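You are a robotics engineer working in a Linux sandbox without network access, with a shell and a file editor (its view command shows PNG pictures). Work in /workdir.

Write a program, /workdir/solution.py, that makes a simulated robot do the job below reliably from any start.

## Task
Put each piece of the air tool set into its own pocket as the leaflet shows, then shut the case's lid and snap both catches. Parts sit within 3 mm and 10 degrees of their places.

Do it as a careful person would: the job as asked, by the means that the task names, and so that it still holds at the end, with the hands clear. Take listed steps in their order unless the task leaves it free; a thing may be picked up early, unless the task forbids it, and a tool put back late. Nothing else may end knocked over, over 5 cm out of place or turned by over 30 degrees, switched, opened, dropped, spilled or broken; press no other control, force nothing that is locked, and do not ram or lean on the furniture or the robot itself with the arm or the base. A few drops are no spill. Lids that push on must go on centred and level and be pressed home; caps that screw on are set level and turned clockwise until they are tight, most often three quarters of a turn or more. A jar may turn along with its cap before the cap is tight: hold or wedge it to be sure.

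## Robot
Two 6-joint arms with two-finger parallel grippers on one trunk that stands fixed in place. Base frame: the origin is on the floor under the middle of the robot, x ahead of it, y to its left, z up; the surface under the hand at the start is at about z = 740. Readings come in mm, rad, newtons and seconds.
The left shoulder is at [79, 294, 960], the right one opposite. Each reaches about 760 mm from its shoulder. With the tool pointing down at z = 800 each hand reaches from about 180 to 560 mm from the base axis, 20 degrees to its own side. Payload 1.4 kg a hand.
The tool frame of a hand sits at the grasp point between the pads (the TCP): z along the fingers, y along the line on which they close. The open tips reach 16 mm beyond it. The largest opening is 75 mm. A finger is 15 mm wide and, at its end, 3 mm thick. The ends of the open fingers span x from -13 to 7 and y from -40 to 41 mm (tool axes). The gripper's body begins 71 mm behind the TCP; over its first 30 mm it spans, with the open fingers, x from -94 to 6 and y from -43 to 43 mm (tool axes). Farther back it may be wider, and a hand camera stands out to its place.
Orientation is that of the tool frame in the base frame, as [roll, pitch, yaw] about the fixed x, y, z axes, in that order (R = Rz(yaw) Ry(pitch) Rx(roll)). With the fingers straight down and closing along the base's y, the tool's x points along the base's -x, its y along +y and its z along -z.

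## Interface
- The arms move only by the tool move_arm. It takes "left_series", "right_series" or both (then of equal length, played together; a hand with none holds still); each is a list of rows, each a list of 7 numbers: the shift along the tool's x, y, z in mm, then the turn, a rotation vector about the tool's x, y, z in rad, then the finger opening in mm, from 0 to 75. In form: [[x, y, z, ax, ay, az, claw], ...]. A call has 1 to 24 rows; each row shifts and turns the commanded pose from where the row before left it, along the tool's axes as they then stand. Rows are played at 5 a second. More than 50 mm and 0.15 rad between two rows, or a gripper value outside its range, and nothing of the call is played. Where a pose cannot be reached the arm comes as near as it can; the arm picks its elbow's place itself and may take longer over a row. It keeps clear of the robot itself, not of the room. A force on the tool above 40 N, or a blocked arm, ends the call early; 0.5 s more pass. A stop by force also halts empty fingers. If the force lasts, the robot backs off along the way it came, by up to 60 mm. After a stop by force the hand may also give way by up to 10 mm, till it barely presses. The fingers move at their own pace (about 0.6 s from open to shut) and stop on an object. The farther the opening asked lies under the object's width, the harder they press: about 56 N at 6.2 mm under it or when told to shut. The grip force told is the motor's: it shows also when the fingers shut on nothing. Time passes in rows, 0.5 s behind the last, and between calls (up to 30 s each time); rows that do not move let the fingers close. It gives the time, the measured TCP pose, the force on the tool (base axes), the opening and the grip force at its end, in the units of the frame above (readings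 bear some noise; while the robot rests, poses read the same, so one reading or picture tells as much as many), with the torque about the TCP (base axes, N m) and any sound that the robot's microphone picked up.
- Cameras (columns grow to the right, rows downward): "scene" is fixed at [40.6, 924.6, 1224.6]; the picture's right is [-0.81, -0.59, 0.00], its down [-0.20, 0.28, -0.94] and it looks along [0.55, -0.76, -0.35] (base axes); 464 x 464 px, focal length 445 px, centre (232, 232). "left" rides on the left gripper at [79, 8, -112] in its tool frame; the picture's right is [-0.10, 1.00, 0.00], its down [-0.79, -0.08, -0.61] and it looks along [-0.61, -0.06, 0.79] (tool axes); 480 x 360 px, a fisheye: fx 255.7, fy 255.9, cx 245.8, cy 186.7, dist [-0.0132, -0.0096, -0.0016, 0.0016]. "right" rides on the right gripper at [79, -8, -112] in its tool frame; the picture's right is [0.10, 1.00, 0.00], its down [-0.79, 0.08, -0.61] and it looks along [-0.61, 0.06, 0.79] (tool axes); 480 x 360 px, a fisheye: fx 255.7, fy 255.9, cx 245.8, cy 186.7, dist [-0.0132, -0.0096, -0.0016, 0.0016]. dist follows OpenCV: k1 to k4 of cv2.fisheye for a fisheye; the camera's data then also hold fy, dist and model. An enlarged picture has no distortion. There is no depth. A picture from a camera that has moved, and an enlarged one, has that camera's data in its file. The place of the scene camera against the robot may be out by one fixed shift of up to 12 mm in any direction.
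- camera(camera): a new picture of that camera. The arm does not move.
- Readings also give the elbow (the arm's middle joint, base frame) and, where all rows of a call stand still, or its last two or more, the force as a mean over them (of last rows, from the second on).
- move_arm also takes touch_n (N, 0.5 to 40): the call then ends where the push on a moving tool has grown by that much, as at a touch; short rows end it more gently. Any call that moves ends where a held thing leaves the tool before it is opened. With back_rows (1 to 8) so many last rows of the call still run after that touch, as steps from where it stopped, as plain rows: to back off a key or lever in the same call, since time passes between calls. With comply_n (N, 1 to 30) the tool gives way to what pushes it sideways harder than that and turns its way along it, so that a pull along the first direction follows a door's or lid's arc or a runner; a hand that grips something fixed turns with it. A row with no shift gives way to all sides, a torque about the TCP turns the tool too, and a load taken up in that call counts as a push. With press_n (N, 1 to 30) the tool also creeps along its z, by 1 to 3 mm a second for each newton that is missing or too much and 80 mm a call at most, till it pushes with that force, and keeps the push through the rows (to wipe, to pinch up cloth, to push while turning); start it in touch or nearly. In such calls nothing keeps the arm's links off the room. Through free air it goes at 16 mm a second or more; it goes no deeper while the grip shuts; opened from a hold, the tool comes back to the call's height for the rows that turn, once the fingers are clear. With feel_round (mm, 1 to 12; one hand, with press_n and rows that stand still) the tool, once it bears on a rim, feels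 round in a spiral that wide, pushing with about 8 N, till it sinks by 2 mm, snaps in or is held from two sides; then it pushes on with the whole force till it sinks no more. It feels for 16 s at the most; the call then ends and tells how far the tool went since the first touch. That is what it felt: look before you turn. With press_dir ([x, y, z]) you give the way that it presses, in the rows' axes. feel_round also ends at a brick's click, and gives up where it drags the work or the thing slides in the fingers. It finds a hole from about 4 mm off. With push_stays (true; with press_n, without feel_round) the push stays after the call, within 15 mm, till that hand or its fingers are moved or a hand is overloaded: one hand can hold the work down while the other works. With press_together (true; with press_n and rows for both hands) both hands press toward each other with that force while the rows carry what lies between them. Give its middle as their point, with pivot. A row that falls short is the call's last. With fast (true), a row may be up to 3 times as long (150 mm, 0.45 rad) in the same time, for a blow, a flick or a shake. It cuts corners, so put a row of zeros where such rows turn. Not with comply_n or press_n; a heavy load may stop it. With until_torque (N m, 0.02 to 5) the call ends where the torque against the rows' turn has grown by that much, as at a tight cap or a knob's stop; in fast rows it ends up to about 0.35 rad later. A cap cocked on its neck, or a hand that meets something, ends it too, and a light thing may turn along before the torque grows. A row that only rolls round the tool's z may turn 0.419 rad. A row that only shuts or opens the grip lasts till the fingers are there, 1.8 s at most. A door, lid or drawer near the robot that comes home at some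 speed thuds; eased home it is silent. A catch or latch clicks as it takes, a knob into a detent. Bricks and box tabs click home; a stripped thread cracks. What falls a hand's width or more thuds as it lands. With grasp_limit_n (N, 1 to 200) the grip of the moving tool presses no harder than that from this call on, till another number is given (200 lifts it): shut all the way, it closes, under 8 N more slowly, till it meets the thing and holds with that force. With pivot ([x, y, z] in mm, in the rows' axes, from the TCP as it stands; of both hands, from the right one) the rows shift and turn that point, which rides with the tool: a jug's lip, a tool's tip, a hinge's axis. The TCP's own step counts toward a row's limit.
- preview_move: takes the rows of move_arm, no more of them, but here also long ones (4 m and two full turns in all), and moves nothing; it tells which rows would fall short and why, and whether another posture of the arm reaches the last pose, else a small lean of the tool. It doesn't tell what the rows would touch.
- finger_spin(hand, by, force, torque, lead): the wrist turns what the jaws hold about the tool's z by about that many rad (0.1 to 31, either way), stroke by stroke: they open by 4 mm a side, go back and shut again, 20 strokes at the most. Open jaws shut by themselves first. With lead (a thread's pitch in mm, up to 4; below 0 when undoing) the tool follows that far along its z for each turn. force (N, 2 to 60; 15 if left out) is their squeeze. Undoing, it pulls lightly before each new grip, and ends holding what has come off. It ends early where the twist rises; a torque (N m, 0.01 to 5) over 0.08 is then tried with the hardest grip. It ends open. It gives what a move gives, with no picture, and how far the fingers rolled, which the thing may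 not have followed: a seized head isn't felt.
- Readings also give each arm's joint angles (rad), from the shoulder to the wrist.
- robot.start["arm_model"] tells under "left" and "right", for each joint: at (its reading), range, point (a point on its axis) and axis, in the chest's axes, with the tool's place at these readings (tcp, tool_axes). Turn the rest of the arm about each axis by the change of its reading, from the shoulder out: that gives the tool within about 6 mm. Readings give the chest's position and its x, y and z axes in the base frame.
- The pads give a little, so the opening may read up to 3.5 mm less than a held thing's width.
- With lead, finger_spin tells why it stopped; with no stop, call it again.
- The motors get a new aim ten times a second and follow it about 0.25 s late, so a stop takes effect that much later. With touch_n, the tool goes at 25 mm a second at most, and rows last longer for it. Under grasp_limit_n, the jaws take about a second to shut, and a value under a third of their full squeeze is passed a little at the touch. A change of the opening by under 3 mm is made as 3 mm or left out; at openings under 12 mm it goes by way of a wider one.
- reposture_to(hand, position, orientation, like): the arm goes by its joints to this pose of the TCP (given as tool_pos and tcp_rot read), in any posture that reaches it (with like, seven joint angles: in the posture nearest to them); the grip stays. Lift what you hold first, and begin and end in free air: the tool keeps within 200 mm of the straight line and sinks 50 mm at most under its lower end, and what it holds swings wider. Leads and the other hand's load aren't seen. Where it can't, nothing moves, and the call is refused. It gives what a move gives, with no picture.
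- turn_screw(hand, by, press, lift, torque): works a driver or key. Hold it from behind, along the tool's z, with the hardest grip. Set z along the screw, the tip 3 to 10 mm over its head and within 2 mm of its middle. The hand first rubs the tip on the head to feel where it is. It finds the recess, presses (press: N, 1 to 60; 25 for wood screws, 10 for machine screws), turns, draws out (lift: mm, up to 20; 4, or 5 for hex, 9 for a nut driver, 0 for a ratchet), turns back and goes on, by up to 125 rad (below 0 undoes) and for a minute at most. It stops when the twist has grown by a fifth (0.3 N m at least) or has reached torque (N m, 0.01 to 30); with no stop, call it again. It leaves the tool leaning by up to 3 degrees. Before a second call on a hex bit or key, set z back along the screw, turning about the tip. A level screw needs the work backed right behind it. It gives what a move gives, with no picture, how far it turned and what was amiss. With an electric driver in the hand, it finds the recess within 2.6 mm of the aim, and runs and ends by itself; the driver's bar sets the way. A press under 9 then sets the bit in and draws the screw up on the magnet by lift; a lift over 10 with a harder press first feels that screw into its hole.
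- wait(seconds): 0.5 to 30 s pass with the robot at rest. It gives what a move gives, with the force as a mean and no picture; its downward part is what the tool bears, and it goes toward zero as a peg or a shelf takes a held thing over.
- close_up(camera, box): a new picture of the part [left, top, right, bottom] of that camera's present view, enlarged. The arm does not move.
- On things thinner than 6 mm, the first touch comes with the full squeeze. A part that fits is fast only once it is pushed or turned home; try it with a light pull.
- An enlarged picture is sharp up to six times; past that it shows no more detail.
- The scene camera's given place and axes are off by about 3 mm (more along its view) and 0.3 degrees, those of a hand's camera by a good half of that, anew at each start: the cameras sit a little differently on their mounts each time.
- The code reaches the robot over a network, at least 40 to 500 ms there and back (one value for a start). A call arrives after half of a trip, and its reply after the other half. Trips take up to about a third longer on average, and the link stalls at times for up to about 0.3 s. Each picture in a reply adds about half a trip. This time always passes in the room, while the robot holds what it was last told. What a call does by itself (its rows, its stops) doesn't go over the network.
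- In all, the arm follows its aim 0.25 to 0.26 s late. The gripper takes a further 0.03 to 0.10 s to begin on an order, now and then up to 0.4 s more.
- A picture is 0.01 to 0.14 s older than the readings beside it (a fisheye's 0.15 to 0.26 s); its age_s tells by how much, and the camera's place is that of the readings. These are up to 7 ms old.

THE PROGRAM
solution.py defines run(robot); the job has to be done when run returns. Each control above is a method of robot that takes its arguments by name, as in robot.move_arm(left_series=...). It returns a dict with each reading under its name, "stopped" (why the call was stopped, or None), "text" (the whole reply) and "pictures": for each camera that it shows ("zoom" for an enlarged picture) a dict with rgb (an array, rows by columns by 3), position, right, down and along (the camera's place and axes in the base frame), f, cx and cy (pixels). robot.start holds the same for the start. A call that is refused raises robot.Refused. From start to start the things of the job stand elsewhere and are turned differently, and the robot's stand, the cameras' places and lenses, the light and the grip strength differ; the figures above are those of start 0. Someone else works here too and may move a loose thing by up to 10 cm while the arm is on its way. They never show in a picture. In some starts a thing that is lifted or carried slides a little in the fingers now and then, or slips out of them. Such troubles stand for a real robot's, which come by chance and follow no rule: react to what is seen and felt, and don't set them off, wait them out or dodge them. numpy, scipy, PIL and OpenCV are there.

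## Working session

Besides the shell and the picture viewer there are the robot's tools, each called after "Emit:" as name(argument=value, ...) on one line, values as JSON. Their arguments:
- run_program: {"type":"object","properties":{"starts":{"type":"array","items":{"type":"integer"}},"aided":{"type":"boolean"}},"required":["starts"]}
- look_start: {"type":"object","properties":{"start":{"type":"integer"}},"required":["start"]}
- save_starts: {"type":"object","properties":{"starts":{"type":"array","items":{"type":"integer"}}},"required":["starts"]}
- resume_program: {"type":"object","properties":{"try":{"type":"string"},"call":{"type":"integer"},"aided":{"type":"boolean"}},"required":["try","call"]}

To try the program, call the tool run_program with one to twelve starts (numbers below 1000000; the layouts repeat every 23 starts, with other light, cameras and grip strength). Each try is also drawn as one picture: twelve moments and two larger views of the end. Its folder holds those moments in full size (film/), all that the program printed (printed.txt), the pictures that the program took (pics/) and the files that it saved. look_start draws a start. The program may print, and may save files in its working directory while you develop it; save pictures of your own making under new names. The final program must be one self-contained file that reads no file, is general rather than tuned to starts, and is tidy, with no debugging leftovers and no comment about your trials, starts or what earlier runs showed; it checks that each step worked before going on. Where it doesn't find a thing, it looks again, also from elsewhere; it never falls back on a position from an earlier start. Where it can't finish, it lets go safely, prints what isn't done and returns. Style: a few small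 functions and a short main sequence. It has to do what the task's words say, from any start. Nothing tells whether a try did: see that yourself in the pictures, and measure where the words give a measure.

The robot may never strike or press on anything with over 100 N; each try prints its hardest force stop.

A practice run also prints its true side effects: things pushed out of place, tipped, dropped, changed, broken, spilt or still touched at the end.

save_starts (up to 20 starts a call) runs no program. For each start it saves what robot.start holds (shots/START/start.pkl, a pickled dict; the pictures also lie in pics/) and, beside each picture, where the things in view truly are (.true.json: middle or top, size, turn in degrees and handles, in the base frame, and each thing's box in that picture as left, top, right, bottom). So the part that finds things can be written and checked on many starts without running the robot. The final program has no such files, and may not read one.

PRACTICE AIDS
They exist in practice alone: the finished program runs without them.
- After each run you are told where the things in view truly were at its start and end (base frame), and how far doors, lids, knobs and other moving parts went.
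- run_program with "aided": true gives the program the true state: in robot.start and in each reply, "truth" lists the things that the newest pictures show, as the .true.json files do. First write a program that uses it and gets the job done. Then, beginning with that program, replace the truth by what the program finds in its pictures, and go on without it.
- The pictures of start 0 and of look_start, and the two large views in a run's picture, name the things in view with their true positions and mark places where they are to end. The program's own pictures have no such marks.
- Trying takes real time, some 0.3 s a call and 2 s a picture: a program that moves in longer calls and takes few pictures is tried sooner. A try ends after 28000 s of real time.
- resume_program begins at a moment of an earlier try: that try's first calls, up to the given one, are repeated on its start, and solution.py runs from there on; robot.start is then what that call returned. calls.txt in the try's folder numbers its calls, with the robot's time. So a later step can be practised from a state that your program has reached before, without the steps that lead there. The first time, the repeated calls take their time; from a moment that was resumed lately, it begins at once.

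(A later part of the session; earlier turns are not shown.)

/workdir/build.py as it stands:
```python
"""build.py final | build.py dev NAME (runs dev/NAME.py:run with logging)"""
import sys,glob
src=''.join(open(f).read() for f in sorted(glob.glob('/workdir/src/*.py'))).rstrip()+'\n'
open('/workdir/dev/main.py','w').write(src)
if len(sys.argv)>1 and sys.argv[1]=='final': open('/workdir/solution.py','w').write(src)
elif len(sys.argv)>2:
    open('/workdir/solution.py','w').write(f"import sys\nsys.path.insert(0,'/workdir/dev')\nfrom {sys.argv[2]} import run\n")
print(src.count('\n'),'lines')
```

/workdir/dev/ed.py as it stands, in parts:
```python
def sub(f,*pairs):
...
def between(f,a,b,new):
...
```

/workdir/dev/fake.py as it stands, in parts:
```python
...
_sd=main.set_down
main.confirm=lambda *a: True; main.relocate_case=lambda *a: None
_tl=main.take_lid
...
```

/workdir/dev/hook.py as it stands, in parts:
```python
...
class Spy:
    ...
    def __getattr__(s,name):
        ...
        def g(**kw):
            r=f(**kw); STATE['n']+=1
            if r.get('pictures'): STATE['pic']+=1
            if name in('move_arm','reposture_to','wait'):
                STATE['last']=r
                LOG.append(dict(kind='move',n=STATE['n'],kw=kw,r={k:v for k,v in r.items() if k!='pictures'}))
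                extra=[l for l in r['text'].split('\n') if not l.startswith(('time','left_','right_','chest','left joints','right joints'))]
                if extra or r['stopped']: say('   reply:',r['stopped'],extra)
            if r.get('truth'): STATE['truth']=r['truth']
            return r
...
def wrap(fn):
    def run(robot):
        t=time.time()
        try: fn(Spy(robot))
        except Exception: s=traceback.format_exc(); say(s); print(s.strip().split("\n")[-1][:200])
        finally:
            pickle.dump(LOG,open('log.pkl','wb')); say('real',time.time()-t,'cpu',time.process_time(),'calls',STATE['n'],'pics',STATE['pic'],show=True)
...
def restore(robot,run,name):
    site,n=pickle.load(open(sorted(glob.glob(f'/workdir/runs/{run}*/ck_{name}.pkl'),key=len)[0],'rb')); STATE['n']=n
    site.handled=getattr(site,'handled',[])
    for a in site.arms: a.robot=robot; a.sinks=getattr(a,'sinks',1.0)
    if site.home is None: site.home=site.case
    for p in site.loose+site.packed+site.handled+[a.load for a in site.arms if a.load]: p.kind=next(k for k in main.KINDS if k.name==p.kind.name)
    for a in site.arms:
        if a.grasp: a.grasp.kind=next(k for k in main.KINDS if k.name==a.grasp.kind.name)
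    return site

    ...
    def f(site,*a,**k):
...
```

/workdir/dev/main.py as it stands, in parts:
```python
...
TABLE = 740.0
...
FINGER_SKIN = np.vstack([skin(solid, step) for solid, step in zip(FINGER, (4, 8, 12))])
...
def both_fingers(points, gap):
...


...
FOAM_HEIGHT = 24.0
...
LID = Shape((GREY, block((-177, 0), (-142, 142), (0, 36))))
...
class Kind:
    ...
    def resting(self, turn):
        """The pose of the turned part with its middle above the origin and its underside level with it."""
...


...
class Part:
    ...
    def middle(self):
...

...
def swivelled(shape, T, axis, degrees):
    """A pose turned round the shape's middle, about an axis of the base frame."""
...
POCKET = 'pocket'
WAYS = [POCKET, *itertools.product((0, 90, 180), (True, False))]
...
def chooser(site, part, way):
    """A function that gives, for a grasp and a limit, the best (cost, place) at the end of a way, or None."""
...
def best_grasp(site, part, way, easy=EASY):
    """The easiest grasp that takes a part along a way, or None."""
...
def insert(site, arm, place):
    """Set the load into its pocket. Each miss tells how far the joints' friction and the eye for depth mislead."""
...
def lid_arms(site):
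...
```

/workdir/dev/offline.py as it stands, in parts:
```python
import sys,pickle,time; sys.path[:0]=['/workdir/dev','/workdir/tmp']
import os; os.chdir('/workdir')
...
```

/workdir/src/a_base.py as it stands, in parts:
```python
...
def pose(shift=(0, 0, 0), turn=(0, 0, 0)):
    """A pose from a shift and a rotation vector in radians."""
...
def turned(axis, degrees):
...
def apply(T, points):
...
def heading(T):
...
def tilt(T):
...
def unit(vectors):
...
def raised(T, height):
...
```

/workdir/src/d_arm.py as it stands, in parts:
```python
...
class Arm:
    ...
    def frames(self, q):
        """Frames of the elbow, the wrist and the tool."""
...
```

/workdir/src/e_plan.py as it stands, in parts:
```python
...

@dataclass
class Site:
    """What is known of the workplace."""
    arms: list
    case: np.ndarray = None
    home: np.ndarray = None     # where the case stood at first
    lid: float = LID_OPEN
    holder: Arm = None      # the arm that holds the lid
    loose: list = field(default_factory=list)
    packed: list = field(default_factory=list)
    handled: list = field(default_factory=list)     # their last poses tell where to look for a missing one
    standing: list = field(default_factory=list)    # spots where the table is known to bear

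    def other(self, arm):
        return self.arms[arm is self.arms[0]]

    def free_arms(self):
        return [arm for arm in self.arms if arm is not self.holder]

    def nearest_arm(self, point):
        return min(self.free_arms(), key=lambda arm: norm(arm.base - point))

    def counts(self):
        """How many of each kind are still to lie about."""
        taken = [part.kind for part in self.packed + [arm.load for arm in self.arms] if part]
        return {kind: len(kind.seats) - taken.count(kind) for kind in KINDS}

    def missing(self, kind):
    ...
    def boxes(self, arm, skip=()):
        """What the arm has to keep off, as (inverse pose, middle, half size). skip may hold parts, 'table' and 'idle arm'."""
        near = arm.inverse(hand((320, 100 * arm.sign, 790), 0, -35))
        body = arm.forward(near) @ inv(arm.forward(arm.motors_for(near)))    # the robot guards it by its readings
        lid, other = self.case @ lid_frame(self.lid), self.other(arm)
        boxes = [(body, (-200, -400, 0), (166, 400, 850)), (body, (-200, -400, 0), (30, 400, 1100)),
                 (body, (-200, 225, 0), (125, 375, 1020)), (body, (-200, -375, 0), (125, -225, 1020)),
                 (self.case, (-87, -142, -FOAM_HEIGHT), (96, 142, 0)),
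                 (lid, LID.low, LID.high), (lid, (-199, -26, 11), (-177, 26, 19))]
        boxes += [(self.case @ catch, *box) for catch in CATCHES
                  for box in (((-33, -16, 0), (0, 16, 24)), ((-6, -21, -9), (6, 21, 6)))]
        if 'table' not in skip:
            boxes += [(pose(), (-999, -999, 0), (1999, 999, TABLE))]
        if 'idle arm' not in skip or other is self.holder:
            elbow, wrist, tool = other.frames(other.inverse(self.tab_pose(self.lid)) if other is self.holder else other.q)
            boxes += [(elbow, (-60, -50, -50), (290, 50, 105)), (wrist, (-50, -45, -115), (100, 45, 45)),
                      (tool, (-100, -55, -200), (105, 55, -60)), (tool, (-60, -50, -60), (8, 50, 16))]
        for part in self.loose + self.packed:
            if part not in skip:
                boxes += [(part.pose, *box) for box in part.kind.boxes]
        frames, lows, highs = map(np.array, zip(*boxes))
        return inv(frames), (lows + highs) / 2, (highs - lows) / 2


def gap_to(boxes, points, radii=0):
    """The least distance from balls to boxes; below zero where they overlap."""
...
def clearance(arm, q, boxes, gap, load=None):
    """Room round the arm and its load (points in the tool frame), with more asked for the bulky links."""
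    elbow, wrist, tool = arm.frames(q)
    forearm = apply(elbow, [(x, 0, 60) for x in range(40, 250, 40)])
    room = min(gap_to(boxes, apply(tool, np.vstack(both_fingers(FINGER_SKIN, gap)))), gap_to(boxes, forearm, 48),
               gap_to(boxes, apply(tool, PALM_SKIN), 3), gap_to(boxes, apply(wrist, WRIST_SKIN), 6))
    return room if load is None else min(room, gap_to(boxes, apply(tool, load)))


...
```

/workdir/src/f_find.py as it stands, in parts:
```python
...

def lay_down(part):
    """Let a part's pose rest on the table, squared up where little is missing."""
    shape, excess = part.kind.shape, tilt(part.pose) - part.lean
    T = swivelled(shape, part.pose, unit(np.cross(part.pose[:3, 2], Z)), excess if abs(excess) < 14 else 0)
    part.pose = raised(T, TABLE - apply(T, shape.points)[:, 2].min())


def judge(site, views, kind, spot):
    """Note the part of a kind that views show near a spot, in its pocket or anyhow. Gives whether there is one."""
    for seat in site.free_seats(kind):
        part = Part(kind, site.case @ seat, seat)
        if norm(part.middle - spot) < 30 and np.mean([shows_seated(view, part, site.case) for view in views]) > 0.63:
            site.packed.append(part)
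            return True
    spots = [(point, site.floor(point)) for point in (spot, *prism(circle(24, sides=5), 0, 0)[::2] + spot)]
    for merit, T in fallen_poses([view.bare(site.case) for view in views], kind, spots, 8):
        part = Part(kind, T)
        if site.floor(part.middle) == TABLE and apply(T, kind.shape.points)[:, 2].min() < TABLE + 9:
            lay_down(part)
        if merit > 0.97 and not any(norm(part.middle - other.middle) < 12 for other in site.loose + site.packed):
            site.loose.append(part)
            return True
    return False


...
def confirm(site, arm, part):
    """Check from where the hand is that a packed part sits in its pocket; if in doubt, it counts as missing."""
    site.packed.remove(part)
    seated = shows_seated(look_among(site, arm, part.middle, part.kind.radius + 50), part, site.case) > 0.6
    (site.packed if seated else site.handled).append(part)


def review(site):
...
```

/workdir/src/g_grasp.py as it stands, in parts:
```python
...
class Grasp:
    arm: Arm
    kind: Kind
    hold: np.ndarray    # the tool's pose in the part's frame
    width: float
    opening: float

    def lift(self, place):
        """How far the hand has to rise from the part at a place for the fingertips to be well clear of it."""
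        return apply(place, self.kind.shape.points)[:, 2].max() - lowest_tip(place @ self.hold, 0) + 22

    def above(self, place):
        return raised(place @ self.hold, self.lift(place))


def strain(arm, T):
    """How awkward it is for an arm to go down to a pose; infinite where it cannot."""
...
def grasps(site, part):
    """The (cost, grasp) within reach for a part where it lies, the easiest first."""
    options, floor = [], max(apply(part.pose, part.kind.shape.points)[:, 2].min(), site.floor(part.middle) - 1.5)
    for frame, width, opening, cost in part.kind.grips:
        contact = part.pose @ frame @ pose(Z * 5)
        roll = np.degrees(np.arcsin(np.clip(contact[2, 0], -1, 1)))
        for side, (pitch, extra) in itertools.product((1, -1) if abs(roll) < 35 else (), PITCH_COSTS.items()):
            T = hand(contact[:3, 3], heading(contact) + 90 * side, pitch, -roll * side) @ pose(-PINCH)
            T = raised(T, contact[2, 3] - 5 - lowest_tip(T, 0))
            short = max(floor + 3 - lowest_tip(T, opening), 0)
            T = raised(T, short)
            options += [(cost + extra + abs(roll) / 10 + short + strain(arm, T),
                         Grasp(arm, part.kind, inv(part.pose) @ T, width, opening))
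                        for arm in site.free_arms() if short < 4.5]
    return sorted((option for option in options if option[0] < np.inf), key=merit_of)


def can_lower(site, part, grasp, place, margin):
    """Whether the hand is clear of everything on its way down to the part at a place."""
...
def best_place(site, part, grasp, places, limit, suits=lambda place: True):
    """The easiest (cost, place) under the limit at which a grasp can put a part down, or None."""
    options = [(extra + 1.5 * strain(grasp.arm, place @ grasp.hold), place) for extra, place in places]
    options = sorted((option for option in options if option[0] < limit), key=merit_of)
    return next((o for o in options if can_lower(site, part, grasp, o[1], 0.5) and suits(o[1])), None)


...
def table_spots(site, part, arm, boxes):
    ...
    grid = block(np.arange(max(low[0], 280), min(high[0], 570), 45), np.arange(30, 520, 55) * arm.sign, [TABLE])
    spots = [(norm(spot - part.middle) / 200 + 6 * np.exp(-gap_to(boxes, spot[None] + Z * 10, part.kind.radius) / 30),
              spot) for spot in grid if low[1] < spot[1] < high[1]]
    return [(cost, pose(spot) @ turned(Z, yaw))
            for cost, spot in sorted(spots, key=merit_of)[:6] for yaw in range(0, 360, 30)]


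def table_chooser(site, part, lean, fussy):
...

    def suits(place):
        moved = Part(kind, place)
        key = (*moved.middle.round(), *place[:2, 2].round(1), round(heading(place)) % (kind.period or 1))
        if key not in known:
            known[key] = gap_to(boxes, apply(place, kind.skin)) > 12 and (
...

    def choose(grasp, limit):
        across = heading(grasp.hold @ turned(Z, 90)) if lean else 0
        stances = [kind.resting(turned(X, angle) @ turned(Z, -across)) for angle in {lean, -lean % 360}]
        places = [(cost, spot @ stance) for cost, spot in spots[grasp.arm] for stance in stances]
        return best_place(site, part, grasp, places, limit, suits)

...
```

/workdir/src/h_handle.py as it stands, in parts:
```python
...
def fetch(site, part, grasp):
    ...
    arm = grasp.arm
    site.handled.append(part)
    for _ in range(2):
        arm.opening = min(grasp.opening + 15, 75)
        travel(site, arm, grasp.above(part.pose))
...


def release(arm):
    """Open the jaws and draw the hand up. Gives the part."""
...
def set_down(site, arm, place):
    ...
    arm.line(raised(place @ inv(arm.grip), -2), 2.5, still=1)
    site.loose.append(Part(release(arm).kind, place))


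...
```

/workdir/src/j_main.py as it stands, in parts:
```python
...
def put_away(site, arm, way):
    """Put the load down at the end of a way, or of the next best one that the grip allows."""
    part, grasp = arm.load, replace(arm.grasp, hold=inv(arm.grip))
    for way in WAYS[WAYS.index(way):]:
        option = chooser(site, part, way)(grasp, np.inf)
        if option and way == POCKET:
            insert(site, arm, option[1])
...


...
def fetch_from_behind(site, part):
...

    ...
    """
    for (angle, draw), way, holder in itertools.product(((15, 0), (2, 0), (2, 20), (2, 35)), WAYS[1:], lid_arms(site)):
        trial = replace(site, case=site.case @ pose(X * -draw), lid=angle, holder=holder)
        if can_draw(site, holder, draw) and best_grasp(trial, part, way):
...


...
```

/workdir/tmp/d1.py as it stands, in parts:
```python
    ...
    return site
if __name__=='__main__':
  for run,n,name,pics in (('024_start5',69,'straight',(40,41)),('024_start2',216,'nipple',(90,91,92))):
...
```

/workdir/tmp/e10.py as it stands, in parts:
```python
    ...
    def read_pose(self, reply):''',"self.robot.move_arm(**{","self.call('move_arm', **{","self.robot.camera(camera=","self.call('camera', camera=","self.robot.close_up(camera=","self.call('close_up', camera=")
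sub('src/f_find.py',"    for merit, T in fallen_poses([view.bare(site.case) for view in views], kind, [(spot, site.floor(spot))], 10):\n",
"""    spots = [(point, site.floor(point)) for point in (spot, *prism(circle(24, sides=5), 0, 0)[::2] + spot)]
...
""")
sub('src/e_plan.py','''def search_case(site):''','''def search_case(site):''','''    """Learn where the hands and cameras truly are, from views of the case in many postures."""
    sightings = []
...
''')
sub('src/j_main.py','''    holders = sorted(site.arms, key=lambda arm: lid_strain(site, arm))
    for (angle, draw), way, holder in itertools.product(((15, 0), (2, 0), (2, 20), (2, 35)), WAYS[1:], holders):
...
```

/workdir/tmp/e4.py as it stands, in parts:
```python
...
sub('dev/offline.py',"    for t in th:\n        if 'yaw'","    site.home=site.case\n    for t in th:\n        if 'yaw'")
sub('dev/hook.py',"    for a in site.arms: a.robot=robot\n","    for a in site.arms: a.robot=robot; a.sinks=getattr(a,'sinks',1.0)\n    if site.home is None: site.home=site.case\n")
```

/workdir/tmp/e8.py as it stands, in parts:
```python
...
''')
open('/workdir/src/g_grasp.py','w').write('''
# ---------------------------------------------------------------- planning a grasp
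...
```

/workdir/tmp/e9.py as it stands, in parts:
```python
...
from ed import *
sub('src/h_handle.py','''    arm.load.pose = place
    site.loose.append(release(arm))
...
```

```bash
cd /workdir && X="case met" W=200 ./n 033_start11 405 700 | grep -v "load pic" | head -70
```

```text
[405] SEATED pic 171 steel nipple met 0.78 [ 0.1 -0.2 0.3] mid [-62.5 -32.8 10.5] TRUE [-60. -33. 10.] yaw 1 tilt 0 case [452.0, 
[407] again pic 172 steel nipple (array([0. , 4.5, 0. ]), -360)
[407] PICK steel nipple right [ 517. -245.5 760.5] z0 0.00 yaw 0 pitch -15 tilt 0 w 16.40 t 906.50
[413] SET DOWN [ 517. -250.] 180.00 tilt 0
[420] again pic 176 steel nipple (array([-3.7, -0.8, 0. ]), -360)
[420] PICK steel nipple right [ 513.3 -250.8 760.5] z0 0.00 yaw 0 pitch -15 tilt 0 w 16.40 t 930.90
[426] SET DOWN [ 517. -250.] 180.00 tilt 0
[433] again pic 180 steel nipple (array([-3.9, 0.2, 0. ]), -360)
[433] PICK steel nipple right [ 513.1 -249.8 760.5] z0 0.00 yaw 0 pitch -15 tilt 0 w 16.40 t 955.90
[441] SET DOWN [ 517. -250.] 180.00 tilt 0
[448] again pic 184 steel nipple (array([-2.5, 0.2, 0. ]), -359)
[448] PICK steel nipple right [ 514.5 -249.8 760.5] z0 0.00 yaw 1 pitch -15 tilt 0 w 16.40 t 987.90
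[454] SET DOWN [ 517. -250.] 180.00 tilt 0
[461] again pic 188 steel nipple (array([-0.5, 0.3, 0. ]), -359)
[461] PICK steel nipple right [ 516.4 -249.7 760.5] z0 0.00 yaw 1 pitch -15 tilt 0 w 16.40 t 1012.30
[469] SET DOWN [ 517. -250.] 180.00 tilt 0
[476] again pic 192 steel nipple (array([-3.9, -1.2, 0. ]), -359)
[476] PICK steel nipple right [ 513.1 -251.2 760.5] z0 0.00 yaw 1 pitch -15 tilt 0 w 16.40 t 1043.60
[484] SET DOWN [ 517. -250.] 180.00 tilt 0
[491] again pic 196 steel nipple (array([-2.1, -0.1, 0. ]), -359)
[491] PICK steel nipple right [ 514.9 -250.1 760.5] z0 0.00 yaw 1 pitch -15 tilt 0 w 16.40 t 1075.60
[499] SET DOWN [ 517. -250.] 180.00 tilt 0
[506] again pic 200 steel nipple (array([-4.4, -1.8, 0. ]), -359)
[506] PICK steel nipple right [ 512.6 -251.8 760.5] z0 0.00 yaw 1 pitch -15 tilt 0 w 16.40 t 1107.00
[512] SET DOWN [ 517. -250.] 180.00 tilt 0
[519] again pic 204 steel nipple (array([-3.1, 1.1, 0. ]), -358)
[519] PICK steel nipple right [ 513.9 -248.9 760.5] z0 0.00 yaw 2 pitch -15 tilt 0 w 16.40 t 1131.40
[527] SET DOWN [ 517. -250.] 180.00 tilt 0
[534] again pic 208 steel nipple (array([-2.9, 0.7, 0. ]), -359)
[534] PICK steel nipple right [ 514.1 -249.3 760.5] z0 0.00 yaw 1 pitch -15 tilt 0 w 16.40 t 1162.80
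[540] SET DOWN [ 517. -250.] 180.00 tilt 0
[547] again pic 212 steel nipple (array([-3., -1., 0.]), -359)
[547] PICK steel nipple right [ 514. -251. 760.5] z0 0.00 yaw 1 pitch -15 tilt 0 w 16.40 t 1188.50
[553] SET DOWN [ 517. -250.] 180.00 tilt 0
[560] again pic 216 steel nipple (array([-2.8, -0.3, 0. ]), -359)
[560] PICK steel nipple right [ 514.2 -250.3 760.5] z0 0.00 yaw 1 pitch -15 tilt 0 w 16.40 t 1213.30
[566] INSERT yaw 62 pitch -15 q [0.86, 1.14, 0.85, 0.89, 1.51, -0.22] z -10.00
[584] SEATED pic 226 steel nipple met 0.85 [-0.7 0.3 0. ] mid [-43.6 -1.8 10.5] TRUE [-41. -2. 10.] yaw 0 tilt 0 case [452.0, 
[586] RELOCATE pic 227 right met 1.00 [451.3 107.2] 1.18
[589] SWING right 108.00 15 gap 49.90
[593] reply: None ['left hand out of reach, approached as far as the arm can: row 3 (row 3: the arm would meet the other arm; short by 12.0 mm and 0.035 rad)', 'the left forearm leant on something, up
[593] >> Setback: an arm was stopped: a pose is out of reach.
[594] reply: None ['left hand out of reach, approached as far as the arm can: row 8 (row 8: the arm would meet the other arm; short by 5.0 mm and 0.0 rad)', 'the left forearm leant on something, up to
[594] SWING right 15 108.00 gap 49.90
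[595] reply: None ['the left forearm leant on something, up to 8 N']
[602] RELOCATE pic 228 right met 0.97 [450.5 106.6] 1.26
[605] SWING right 108.00 15 gap 49.90
[609] reply: None ['left hand out of reach, approached as far as the arm can: row 2 (row 2: the arm would meet the other arm; short by 17.0 mm and 0.035 rad)', 'the left forearm leant on something, up
[609] >> Setback: an arm was stopped: a pose is out of reach.
[610] reply: None ['the left forearm leant on something, up to 7 N']
[610] SWING right 15 108.00 gap 49.90
[618] RELOCATE pic 229 right met 0.98 [450.1 106.5] 1.32
[621] SWING right 108.00 15 gap 49.90
[625] reply: None ['left hand out of reach, approached as far as the arm can: row 2 (row 2: the arm would meet the other arm; short by 10.0 mm and 0.017 rad)', 'the left forearm leant on something, up
[625] >> Setback: an arm was stopped: a pose is out of reach.
[626] reply: None ['the left forearm leant on something, up to 6 N']
[626] SWING right 15 108.00 gap 49.90
[634] RELOCATE pic 230 right met 0.99 [449.8 105.5] 1.23
[637] SWING right 108.00 15 gap 49.60
[641] reply: None ['left hand out of reach, approached as far as the arm can: row 2 (row 2: the arm would meet the other arm; short by 12.0 mm and 0.035 rad)', 'the left forearm leant on something, up
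[641] >> Setback: an arm was stopped: a pose is out of reach.
[642] reply: None ['the left forearm leant on something, up to 6 N']
[642] SWING right 15 108.00 gap 49.90
[643] reply: None ['the left forearm leant on something, up to 5 N']
[650] RELOCATE pic 231 right met 0.99 [448.9 105.4] 1.32
[653] SWING right 108.00 15 gap 49.60
[657] reply: None ['left hand out of reach, approached as far as the arm can: row 2 (row 2: the arm would meet the other arm; short by 10.0 mm and 0.017 rad)', 'the left forearm leant on something, up
[657] >> Setback: an arm was stopped: a pose is out of reach.
[658] reply: None ['the left forearm leant on something, up to 7 N']
[658] SWING right 15 108.00 gap 49.90
```

```bash
cd /workdir && export OMP_NUM_THREADS=1 OPENBLAS_NUM_THREADS=1 && cat tmp/d1.py; ls runs/033_start11/ck_* | tr '\n' ' '; cat > tmp/h1.py <<'E'
import sys; sys.path[:0]=['/workdir/dev','/workdir/tmp']
from offline import *
def ck(run,n):
    site,_=pickle.load(open(f'/workdir/runs/{run}/ck_{n}.pkl','rb'))
    for p in site.loose+site.packed+site.handled+[a.load for a in site.arms if a.load]: p.kind=next(k for k in main.KINDS if k.name==p.kind.name)
    for a in site.arms:
        if a.grasp: a.grasp.kind=next(k for k in main.KINDS if k.name==a.grasp.kind.name)
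    return site
if __name__=='__main__':
    site=ck('033_start11',418)
    part=[p for p in site.loose if 'nipple' in p.kind.name][0]
    print(part.middle,heading(part.pose))
    for way in WAYS[:3]:
        g=best_grasp(site,part,way); print(way,g and g.arm.side)
        if g:
            o=chooser(site,part,way)(g,np.inf); print(o[0],o[1][:3,3],heading(o[1]))
            if way==POCKET:
                for dx in(-3,-2,-1,0,1,2,3):
                    h=replace(g,hold=g.hold@pose((dx,0,0))); o=chooser(site,part,way)(h,np.inf); print(dx,o and (o[0],heading(o[1])))
                T=o and o[1]
    print([ (p.kind.name,p.seat[:2,3]) for p in site.packed])
E
./py tmp/h1.py
```

```text
from rep import *
def ck(L,n):
    n=min((int(f.split('ck_')[1][:-4]) for f in glob.glob(L.dir+'/ck_*')),key=lambda k:abs(k-n)); site,_=pickle.load(open(L.dir+f'/ck_{n}.pkl','rb'))
    for p in site.loose+site.packed: p.kind=kind_of(p.kind.name)
    return site
if __name__=='__main__':
  for run,n,name,pics in (('024_start5',69,'straight',(40,41)),('024_start2',216,'nipple',(90,91,92))):
    L=Log(run); site=ck(L,n); part=[p for p in site.loose if name in p.kind.name][0]; print(part.middle,heading(part.pose))
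    for pic in pics:
        v=L.view(pic); v.screens.append((TRAY,site.case)); print(pic,v.wood,v.eye)
        for s,k,T,_ in candidates(v,part.middle,part.kind.radius+45,KINDS):
            T2,m=fit(v,k.shape,T,(4,4,.2,.3,.3,10)); print('  ',k.name,round(s,2),apply(T,k.shape.middle),round(heading(T)),round(m,2),apply(T2,k.shape.middle))
        print('   logged',[(f['name'][:5],round(f['met'],2)) for f in L.fits(pic)])
runs/033_start11/ck_115.pkl runs/033_start11/ck_131.pkl runs/033_start11/ck_141.pkl runs/033_start11/ck_144.pkl runs/033_start11/ck_150.pkl runs/033_start11/ck_172.pkl runs/033_start11/ck_188.pkl runs/033_start11/ck_202.pkl runs/033_start11/ck_205.pkl runs/033_start11/ck_211.pkl runs/033_start11/ck_284.pkl runs/033_start11/ck_292.pkl runs/033_start11/ck_314.pkl runs/033_start11/ck_325.pkl runs/033_start11/ck_328.pkl runs/033_start11/ck_342.pkl runs/033_start11/ck_358.pkl runs/033_start11/ck_382.pkl runs/033_start11/ck_405.pkl runs/033_start11/ck_418.pkl runs/033_start11/ck_431.pkl runs/033_start11/ck_446.pkl runs/033_start11/ck_459.pkl runs/033_start11/ck_474.pkl runs/033_start11/ck_489.pkl runs/033_start11/ck_504.pkl runs/033_start11/ck_517.pkl runs/033_start11/ck_532.pkl runs/033_start11/ck_545.pkl runs/033_start11/ck_558.pkl runs/033_start11/ck_584.pkl runs/033_start11/ck_593.pkl runs/033_start11/ck_600.pkl runs/033_start11/ck_609.pkl runs/033_start11/ck_616.pkl runs/033_start11/ck_625.pkl runs/033_start11/ck_632.pkl runs/033_start11/ck_641.pkl runs/033_start11/ck_648.pkl runs/033_start11/ck_657.pkl runs/033_start11/ck_664.pkl runs/033_start11/ck_673.pkl runs/033_start11/ck_680.pkl runs/033_start11/ck_689.pkl runs/033_start11/ck_69.pkl runs/033_start11/ck_73.pkl [ 517.  -250.   760.5] 180.0
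pocket right
1.2992312614405708 [407.6 103.8 754. ] -118.84500377356474
-3 (np.float64(1.7635225276586968), np.float64(-118.84500377356474))
-2 (np.float64(1.5907222914013242), np.float64(-118.84500377356474))
-1 (np.float64(1.4376296655909597), np.float64(-118.84500377356474))
0 (np.float64(1.2992312614405708), np.float64(-118.84500377356474))
1 (np.float64(1.1734864986554658), np.float64(-118.84500377356474))
2 None
3 (np.float64(2.8797933766380197), np.float64(-178.8450037735647))
(0, True) right
0.7094937232682588 [ 517. -250.  740.] 180.0
(0, False) right
0.7094937232682588 [ 517. -250.  740.] 180.0
[('straight connector', array([-29.6,  98.2])), ('elbow connector', array([-17.8,  44.2])), ('tee connector', array([26. , 41.2])), ('tire chuck', array([-61.6,  72.7])), ('blow gun', array([56.8, 64.2])), ('steel nipple', array([-24.6, -32.8])), ('steel nipple', array([-62.5, -32.8]))]
```

```bash
cd /workdir && export OMP_NUM_THREADS=1 OPENBLAS_NUM_THREADS=1 && cat > tmp/h2.py <<'E'
from h1 import *
for n in (593,609,625):
    site=ck('033_start11',n)
    for a in site.arms:
        e,w,t=a.frames(a.q); print(a.side,np.round(a.q,2).tolist(),'elbow',e[:3,3],'fore0',apply(e,(0,0,60)),'wrist',w[:3,3],'flange',apply(w,(0,0,-74)),'tool',t[:3,3],'cam',apply(t,(79,0,-112)))
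    l,r=site.arms; e,w,t=r.frames(r.q)
    pts={'fore':apply(e,[(x,0,60) for x in range(0,250,20)]),'wrist':apply(w,WRIST_SKIN),'palm':apply(t,PALM_SKIN),'upper':np.linspace(r.base,e[:3,3],10)}
    E=l.frames(l.q)[0]
    mine={'upper':np.linspace(l.base,E[:3,3],12),'elb':apply(E,[(0,0,0),(0,0,30),(0,0,60)]),'fore':apply(E,[(x,0,60) for x in range(20,250,20)])}
    for k,p in mine.items():
        print('  ',k,{j:(round(norm(p[:,None]-q,axis=2).min()),int(norm(p[:,None]-q,axis=2).min(1).argmin())) for j,q in pts.items()})
E
./py tmp/h2.py; grep -h "leant\|would meet" runs/0[2-3]*/notes.txt | cut -c1-250 | sort | uniq -c | sort -rn | head -30; ls runs/033_start11/film
```

```text
left [0.21, 1.3, 0.6, 0.71, 0.75, -0.91] elbow [ 328.4  241.5 1029.4] fore0 [ 347.6  237.4 1086.1] wrist [ 573.9  188.1 1006.2] flange [610.6 180.1 942.4] tool [635.5  74.  809.4] cam [605.8 207.8 811. ]
right [1.09, 0.72, 1.52, 0.47, 2.23, 0.92] elbow [ 149.  -127.7 1158.6] fore0 [ 166.1  -94.6 1205.6] wrist [ 254.2   76.  1053.5] flange [268.5 103.6 986.3] tool [353.3 104.9 836.6] cam [218.5 102.5 861.5]
   upper {'fore': (185, 10), 'wrist': (54, 10), 'palm': (115, 11), 'upper': (426, 9)}
   elb {'fore': (187, 0), 'wrist': (62, 0), 'palm': (115, 0), 'upper': (422, 2)}
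   fore {'fore': (198, 0), 'wrist': (91, 0), 'palm': (132, 2), 'upper': (429, 0)}
left [0.21, 1.31, 0.6, 0.72, 0.76, -0.89] elbow [ 328.6  242.1 1029.1] fore0 [ 348.   237.9 1085.7] wrist [ 574.   189.1 1004.5] flange [609.6 181.4 940.1] tool [632.7  77.8 804.8] cam [600.2 210.9 809.2]
right [1.09, 0.72, 1.53, 0.47, 2.22, 0.93] elbow [ 149.3 -127.4 1158.2] fore0 [ 166.7  -93.9 1204.9] wrist [ 254.3   75.5 1051.2] flange [268.4 102.6 983.8] tool [351.4 104.1 833.1] cam [216.9 101.6 859.6]
   upper {'fore': (185, 10), 'wrist': (56, 10), 'palm': (117, 11), 'upper': (426, 9)}
   elb {'fore': (188, 0), 'wrist': (64, 0), 'palm': (117, 0), 'upper': (422, 2)}
   fore {'fore': (199, 0), 'wrist': (94, 0), 'palm': (136, 2), 'upper': (429, 0)}
left [0.22, 1.29, 0.65, 0.68, 0.75, -0.89] elbow [ 327.4  240.6 1032.3] fore0 [ 348.7  235.8 1088.2] wrist [571.4 186.3 999. ] flange [607.  178.5 934.6] tool [628.3  72.4 800.8] cam [598.3 206.1 803.3]
right [1.09, 0.72, 1.52, 0.47, 2.23, 0.93] elbow [ 149.6 -127.4 1158.1] fore0 [ 166.9  -94.2 1205. ] wrist [ 255.1   75.6 1051.9] flange [269.2 102.7 984.5] tool [352.5 103.6 834. ] cam [218.  101.4 860.2]
   upper {'fore': (183, 10), 'wrist': (55, 10), 'palm': (118, 11), 'upper': (424, 9)}
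   elb {'fore': (185, 0), 'wrist': (63, 0), 'palm': (118, 0), 'upper': (420, 2)}
   fore {'fore': (198, 0), 'wrist': (92, 0), 'palm': (134, 3), 'upper': (427, 0)}
      1 [691]    reply: None ['the left forearm leant on something, up to 6 N']
      1 [690]    reply: None ['the left forearm leant on something, up to 8 N']
      1 [689]    reply: None ['left hand out of reach, approached as far as the arm can: row 2 (row 2: the arm would meet the other arm; short by 6.0 mm and 0.017 rad)', 'the left forearm leant on something, up to 6 N']
      1 [674]    reply: None ['the left forearm leant on something, up to 7 N']
      1 [673]    reply: None ['left hand out of reach, approached as far as the arm can: row 2 (row 2: the arm would meet the other arm; short by 12.0 mm and 0.035 rad)', 'the left forearm leant on something, up to 8 N']
      1 [659]    reply: None ['the left forearm leant on something, up to 6 N']
      1 [658]    reply: None ['the left forearm leant on something, up to 7 N']
      1 [657]    reply: None ['left hand out of reach, approached as far as the arm can: row 2 (row 2: the arm would meet the other arm; short by 10.0 mm and 0.017 rad)', 'the left forearm leant on something, up to 6 N']
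      1 [643]    reply: None ['the left forearm leant on something, up to 5 N']
      1 [642]    reply: None ['the left forearm leant on something, up to 6 N']
      1 [641]    reply: None ['left hand out of reach, approached as far as the arm can: row 2 (row 2: the arm would meet the other arm; short by 12.0 mm and 0.035 rad)', 'the left forearm leant on something, up to 10 N']
      1 [626]    reply: None ['the left forearm leant on something, up to 6 N']
      1 [625]    reply: None ['left hand out of reach, approached as far as the arm can: row 2 (row 2: the arm would meet the other arm; short by 10.0 mm and 0.017 rad)', 'the left forearm leant on something, up to 6 N']
      1 [610]    reply: None ['the left forearm leant on something, up to 7 N']
      1 [609]    reply: None ['left hand out of reach, approached as far as the arm can: row 2 (row 2: the arm would meet the other arm; short by 17.0 mm and 0.035 rad)', 'the left forearm leant on something, up to 8 N']
      1 [595]    reply: None ['the left forearm leant on something, up to 8 N']
      1 [594]    reply: None ['left hand out of reach, approached as far as the arm can: row 8 (row 8: the arm would meet the other arm; short by 5.0 mm and 0.0 rad)', 'the left forearm leant on something, up to 7 N']
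      1 [593]    reply: None ['left hand out of reach, approached as far as the arm can: row 3 (row 3: the arm would meet the other arm; short by 12.0 mm and 0.035 rad)', 'the left forearm leant on something, up to 8 N']
      1 [356]    reply: None ["left hand out of reach, approached as far as the arm can: row 6 (row 6: the arm would meet the robot's body; short by 7.0 mm and 0.017 rad)"]
      1 [236]    reply: None ['right hand out of reach, approached as far as the arm can: row 1 (row 1: the arm would meet the other arm; short by 12.0 mm and 0.035 rad)']
      1 [235]    reply: None ['right hand out of reach, approached as far as the arm can: row 1 (row 1: the arm would meet the other arm; short by 12.0 mm and 0.035 rad)']
      1 [234]    reply: None ['right hand out of reach, approached as far as the arm can: row 1 (row 1: the arm would meet the other arm; short by 12.0 mm and 0.035 rad)']
      1 [233]    reply: None ['right hand out of reach, approached as far as the arm can: row 1 (row 1: the arm would meet the other arm; short by 12.0 mm and 0.035 rad)']
      1 [232]    reply: None ['right hand out of reach, approached as far as the arm can: row 4 (row 4: the arm would meet the other arm; short by 11.0 mm and 0.035 rad)']
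00_0s.png
01_46s.png
02_92s.png
03_138s.png
04_220s.png
05_348s.png
06_543s.png
07_838s.png
08_983s.png
09_1150s.png
10_1423s.png
11_1662s.png
```

```bash
cd /workdir && export OMP_NUM_THREADS=1 OPENBLAS_NUM_THREADS=1 && cp -r src tmp/src_033 && cat > tmp/e1.py <<'E'
import sys; sys.path.insert(0,'/workdir/dev')
from ed import *
sub('src/e_plan.py','''        boxes = [(body, (-200, -400, 0), (166, 400, 850)), (body, (-200, -400, 0), (30, 400, 1100)),
                 (body, (-200, 225, 0), (125, 375, 1020)), (body, (-200, -375, 0), (125, -225, 1020)),
                 (self.case, (-87, -142, -FOAM_HEIGHT), (96, 142, 0)),
                 (lid, LID.low, LID.high), (lid, (-199, -26, 11), (-177, 26, 19))]
''','''        boxes = [*((body, *box) for box in BODY), (self.case, (-87, -142, -FOAM_HEIGHT), (96, 142, 0)),
                 (lid, LID.low, LID.high), (lid, (-199, -26, 11), (-177, 26, 19))]
''','''@dataclass
class Site:''','''BODY = [((-200, -400, 0), (166, 400, 850)), ((-200, -400, 0), (30, 400, 1100)),
        ((-200, 225, 0), (125, 375, 1020)), ((-200, -375, 0), (125, -225, 1020))]


@dataclass
class Site:''','''    room = min(gap_to(boxes, apply(tool, np.vstack(both_fingers(FINGER_SKIN, gap)))), gap_to(boxes, forearm, 48),
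''','''    upper_arm, all_but_body = np.linspace(arm.base, elbow[:3, 3], 6), [column[len(BODY):] for column in boxes]
    room = min(gap_to(boxes, apply(tool, np.vstack(both_fingers(FINGER_SKIN, gap)))), gap_to(boxes, forearm, 48),
               gap_to(all_but_body, upper_arm, np.array([55] * 5 + [68])),
''')
E
cat dev/ed.py; ./py tmp/e1.py && python3 build.py && (./py dev/fake.py 11 1 14 19 21 18 20 > tmp/o1.txt & ./py dev/mc.py 6 3 11 > tmp/o2.txt; wait); cat tmp/o1.txt tmp/o2.txt
```

```text
def sub(f,*pairs):
    f='/workdir/'+f; s=open(f).read()
    for a,b in zip(pairs[::2],pairs[1::2]):
        assert s.count(a)==1,(f,a,s.count(a)); s=s.replace(a,b)
    open(f,'w').write(s)
def between(f,a,b,new):
    f='/workdir/'+f; s=open(f).read(); i=s.index(a); j=s.index(b,i+1) if b else len(s)
    open(f,'w').write(s[:i]+new+s[j:])
1883 lines
11 64 route [    6. 30545. 25385.] str:l-15 elb:l0 tee:l-28>(514,466) tee:l0 tir:l0 blo:l-15>(499,437) blo:l-15 ste:r-15 ste:r-15 ste:r-15 LIDl (15) tap:r-44>(566,-305) (108) tap:r-28 dia:r0>(387,-200) dia:l-37 hex:r-44 hex:r-28 qui:r-15 qui:r0 LIDl (8) (-2)
1 37 route [    7. 27941. 22040.] str:l0 elb:l0 tee:l-37>(530,463) tee:l-15 tir:l0 blo:l-37>(549,382) blo:l-15 ste:r-28 ste:r-15 ste:r-15 tap:r-28 LIDl (2) dia:r-53>(545,-255) (108) dia:r-28 hex:r-28 hex:r0 qui:r-44 qui:r-28 LIDl (8) (-2)
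14 36 route [    7. 28485. 22277.] str:l0 elb:l-15 tee:l0 tir:l0 blo:l-28>(543,382) blo:l-15 ste:r-15 ste:r0 ste:r-60>(565,-415) ste:r-15 tap:r-15 LIDl (15) dia:r-37>(435,-424) (108) dia:r-28 hex:r-15 hex:r-15 qui:r-15 qui:r-37 LIDl (8) (-2)
19 15 route [    6. 25309. 20898.] str:l-15 elb:l-28 tee:l-28 tir:l0 blo:l-44 ste:r-28 ste:r-44 ste:r-28 tap:r-28 LIDl (15) dia:r-53>(573,-245) (108) dia:r-37 hex:r-28 hex:r-15 qui:r-15 qui:r-15 LIDl (8) (-2)
21 30 route [    7. 33819. 27994.] str:l-56>(528,140) str:l-15 elb:l-28 tee:l-37 tir:r-44 blo:l-28>(476,224) blo:l-28 ste:r0 ste:r0 ste:r-37 tap:r-15 dia:r-28 hex:r-15 LIDl (15) hex:r-37>(528,-360) (108) hex:r-15 qui:r-54 qui:r0 LIDr (8) (-2)
18 15 route [    6. 28165. 23296.] str:l-15 elb:l-15 tee:l-28 tir:l0 blo:l-28>(523,279) blo:l-15 ste:r-15 ste:r0 ste:r-37 tap:r-50 dia:r-28 hex:r-28 LIDl (15) hex:r-50>(530,-305) (108) hex:r-15 qui:r-15 qui:r0 LIDr (8) (-2)
20 17 route [    6. 28314. 22303.] str:l0 elb:l-37 tee:l-15 tir:l0 blo:l-15 ste:r0 ste:r0 ste:r0 tap:r-15 dia:r-15 hex:r-28 hex:r-15 qui:r0 LIDr (15) qui:l-56>(548,195) (108) qui:l-28 LIDr (8) (-2)
11 ['L', 'L', 'L', 'L', 'L', 'L']
```

```bash
cd /workdir && export OMP_NUM_THREADS=1 OPENBLAS_NUM_THREADS=1 && cat > tmp/e1.py <<'E'
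import sys; sys.path.insert(0,'/workdir/dev')
from ed import *
sub('src/e_plan.py','''    standing: list = field(default_factory=list)    # spots where the table is known to bear
''','''    standing: list = field(default_factory=list)    # spots where the table is known to bear
    stalls: int = 0         # how often a part was gone for since the last one was packed
    chance: np.random.Generator = field(default_factory=np.random.default_rng)

    def whim(self):
        """A random cost, which grows while the work makes no headway so that other ways get tried."""
        return np.clip(self.stalls - 2, 0, 4) * self.chance.uniform(-1, 1)
''')
sub('src/g_grasp.py','''    opening: float

''','''    opening: float
    margin: float = 0.5     # the room that the hand keeps when it puts the part down

''','''options += [(cost + extra + abs(roll) / 10 + short + strain(arm, T),''','''options += [(cost + extra + abs(roll) / 10 + short + strain(arm, T) + site.whim(),''',
'''can_lower(site, part, grasp, o[1], 0.5) and''','''can_lower(site, part, grasp, o[1], grasp.margin) and''',
'''    spots = [(norm(spot - part.middle) / 200 + 6 * np.exp(-gap_to(boxes, spot[None] + Z * 10, part.kind.radius) / 30),
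              spot) for spot in grid if low[1] < spot[1] < high[1]]
''','''    crowding = lambda spot: 6 * np.exp(-gap_to(boxes, spot[None] + Z * 10, part.kind.radius) / 30)
    spots = [(norm(spot - part.middle) / 200 + crowding(spot) + site.whim() / 2, spot)
             for spot in grid if low[1] < spot[1] < high[1]]
''','''        moved = Part(kind, place)
        key = (*moved.middle.round(), *place[:2, 2].round(1), round(heading(place)) % (kind.period or 1))
''','''        moved = laid_down(kind, place, 45)
        key = (*moved.middle.round(), *moved.pose[:2, 2].round(1), round(heading(moved.pose)) % (kind.period or 1))
''','''        across = heading(grasp.hold @ turned(Z, 90)) if lean else 0
        stances = [kind.resting(turned(X, angle) @ turned(Z, -across)) for angle in {lean, -lean % 360}]
        places = [(cost, spot @ stance) for cost, spot in spots[grasp.arm] for stance in stances]
''','''        across = heading(grasp.hold @ turned(Z, 90)) if lean or part.lean else 0
        stances = [(abs(abs(angle) - lean) / 7, kind.resting(turned(X, angle) @ turned(Z, -across)))
                   for angle in angles]
        places = [(cost + extra, spot @ stance) for cost, spot in spots[grasp.arm] for extra, stance in stances]
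''','''    def suits(place):
''','''    slants = part.lean > lean == 0 and kind.shape.high[2] < 25      # a flat part settles from a slant by itself
    angles = (0, 15, -15, 30, -30) if slants else (90, -90) if lean == 90 else (lean,)

    def suits(place):
''')
between('src/f_find.py','def lay_down(part):','def judge(','''def laid_down(kind, T, slant):
    """A part that rests on the table, squared up where no more than slant degrees are missing."""
    excess = tilt(T) - Part(kind, T).lean
    T = swivelled(kind.shape, T, unit(np.cross(T[:3, 2], Z)), excess if abs(excess) < slant else 0)
    return Part(kind, raised(T, TABLE - apply(T, kind.shape.points)[:, 2].min()))


''')
sub('src/f_find.py','            lay_down(part)\n','            part = laid_down(kind, T, 14)\n')
sub('src/h_handle.py','site.loose.append(Part(release(arm).kind, place))','site.loose.append(laid_down(release(arm).kind, place, 45))',
'''    site.handled.append(part)
''','''    site.handled.append(part)
    site.stalls += 1
''')
sub('src/j_main.py','''    part, grasp = arm.load, replace(arm.grasp, hold=inv(arm.grip))
    for way in WAYS[WAYS.index(way):]:
        option = chooser(site, part, way)(grasp, np.inf)
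''','''    part = arm.load
    for way, margin in itertools.product(WAYS[WAYS.index(way):], (0.5, -2)):
        option = chooser(site, part, way)(replace(arm.grasp, hold=inv(arm.grip), margin=margin), np.inf)
''','''    for (angle, draw), way, holder in itertools.product(((15, 0), (2, 0), (2, 20), (2, 35)), WAYS[1:], lid_arms(site)):
''','''    holders = lid_arms(site)[::-1 if site.stalls % 2 else 1]
    for (angle, draw), way, holder in itertools.product(((15, 0), (2, 0), (2, 20), (2, 35)), WAYS[1:], holders):
''')
sub('src/f_find.py','''    (site.packed if seated else site.handled).append(part)
''','''    (site.packed if seated else site.handled).append(part)
    site.stalls *= not seated
''')
sub('dev/hook.py',"            r=f(**kw); STATE['n']+=1\n","            if STATE['n']>STATE.get('maxn',1100) or time.process_time()>1100: raise KeyboardInterrupt('BUDGET')\n            r=f(**kw); STATE['n']+=1\n",
"        except Exception: s=","        except BaseException: s=",
"    site.handled=getattr(site,'handled',[])\n","    site.stalls=getattr(site,'stalls',0); site.chance=np.random.default_rng(0); STATE['maxn']=n+500\n")
sub('dev/fake.py',"main.confirm=lambda *a: True;","main.confirm=lambda site,*a: setattr(site,'stalls',0);")
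sub('tmp/h1.py',"    return site\n","    site.stalls=0; site.chance=np.random.default_rng(0)\n    return site\n")
E
./py tmp/e1.py && python3 build.py; cat tmp/g4.py; X="case met" W=200 ./n 033_start3 0 2000 | grep -v "load pic" | grep -n -i "gauge" | head -12; ls runs/033_start3/ck_* | sed 's/.*ck_//' | sort -n | tr '\n' ' '
```

```text
1898 lines
from fake import *
from dr import drops
main.route=lambda site,arm,goal,margin:[goal]
D=drops(); R={**pickle.load(open('tmp/f2_a.pkl','rb')),**pickle.load(open('tmp/f2_b.pkl','rb'))}
for i in map(int,sys.argv[1:]):
    e=D[i]; T=R[i][1]
    if T is None: continue
    site=make(int(e['run'])); site.case=site.home=e['case']; site.loose=[]; k=next(x for x in KINDS if x.name==e['kind'])
    for n,P in e['known']:
        p=Part(next(x for x in KINDS if x.name==n),P)
        if any(norm(p.middle-m)<1 for _,m in e['fallen']): continue
        if P[2,3]>745: p.seat=inv(site.case)@P; site.packed.append(p)
        else: site.loose.append(p)
    part=Part(k,T); site.loose.append(part); n=len(site.packed); OUT.clear(); t=time.time()
    others=[p for p in site.loose if p.kind is k and p is not part]
    site.missing=lambda kind:0
    try:
        for _ in range(5):
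            if len(site.packed)==n: main.advance(site,k)
    except Trouble as x: OUT.append(f'!!{x}')
    print(i,k.name[:5],'t',round(tilt(T)),part.middle[:2].round() if 0 else '',f'{time.time()-t:.0f}s','OK' if len(site.packed)>n else 'FAIL',*OUT,flush=True)
84:[426] again pic 172 dial gauge (array([1.5, 6.9, 0. ]), 42)
85:[428] again pic 173 dial gauge (array([-1.7, -1.2, 0. ]), 0)
86:[428] PICK dial gauge right [ 526.3 -503.9 752. ] z0 0.02 yaw -100 pitch -15 tilt 0 w 50 t 930.60
89:[437] FORCED DROP dial gauge [ 502.4 -232. 927.5]
90:[437] >> Setback: the dial gauge was let go.
92:[445] JUDGE pic 179 dial gauge [ 502.4 -232. 748. ] False [] loose [] TRUE [385.0, -160.0, 762.0] 121
93:[447] SUSPECTS pic 180 dial gauge [ 502.4 -232. 748. ] [(1.03, 168), (1.03, 115), (1.01, 127)] [array([ 398.9, -155.9, 751.3]), array([ 396.8, -165.5, 779.2])]
94:[453] JUDGE pic 183 dial gauge [ 398.9 -155.9 751.3] True [(1.65, 124), (1.64, 124), (1.64, 124)] loose [(array([ 380. , -160. , 762.6]), 124)] TRUE [385.0, -160.0, 762.0] 121
95:[455] again pic 184 dial gauge (array([0.4, 0.3, 0. ]), 0)
96:[455] PICK dial gauge right [ 380.4 -159.7 762.6] z0 33.18 yaw 70 pitch -3 tilt 121 w 50 t 1010.70
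98:[470] again pic 188 dial gauge (array([2.4, 1.6, 0. ]), 4)
99:[472] again pic 189 dial gauge (array([ 0.2, -1.3, 0. ]), 0)
69.pkl 86.pkl 96.pkl 98.pkl 113.pkl 130.pkl 148.pkl 172.pkl 182.pkl 185.pkl 191.pkl 217.pkl 242.pkl 265.pkl 276.pkl 279.pkl 285.pkl 298.pkl 313.pkl 331.pkl 360.pkl 386.pkl 399.pkl 401.pkl 407.pkl 423.pkl 426.pkl 437.pkl 439.pkl 453.pkl 468.pkl 470.pkl 483.pkl 485.pkl 498.pkl 500.pkl 513.pkl 515.pkl 528.pkl 531.pkl 533.pkl 546.pkl 548.pkl 561.pkl 563.pkl 576.pkl 578.pkl 591.pkl 593.pkl 607.pkl 610.pkl 612.pkl 625.pkl 627.pkl 640.pkl 642.pkl 655.pkl 657.pkl 670.pkl 672.pkl 685.pkl 688.pkl 690.pkl 704.pkl 706.pkl 719.pkl 721.pkl 735.pkl 737.pkl 752.pkl 754.pkl 768.pkl 771.pkl 773.pkl 787.pkl 789.pkl 802.pkl 804.pkl 817.pkl 819.pkl 832.pkl 834.pkl 847.pkl 850.pkl 852.pkl 865.pkl 867.pkl 881.pkl 883.pkl 896.pkl 898.pkl 911.pkl 913.pkl 
```

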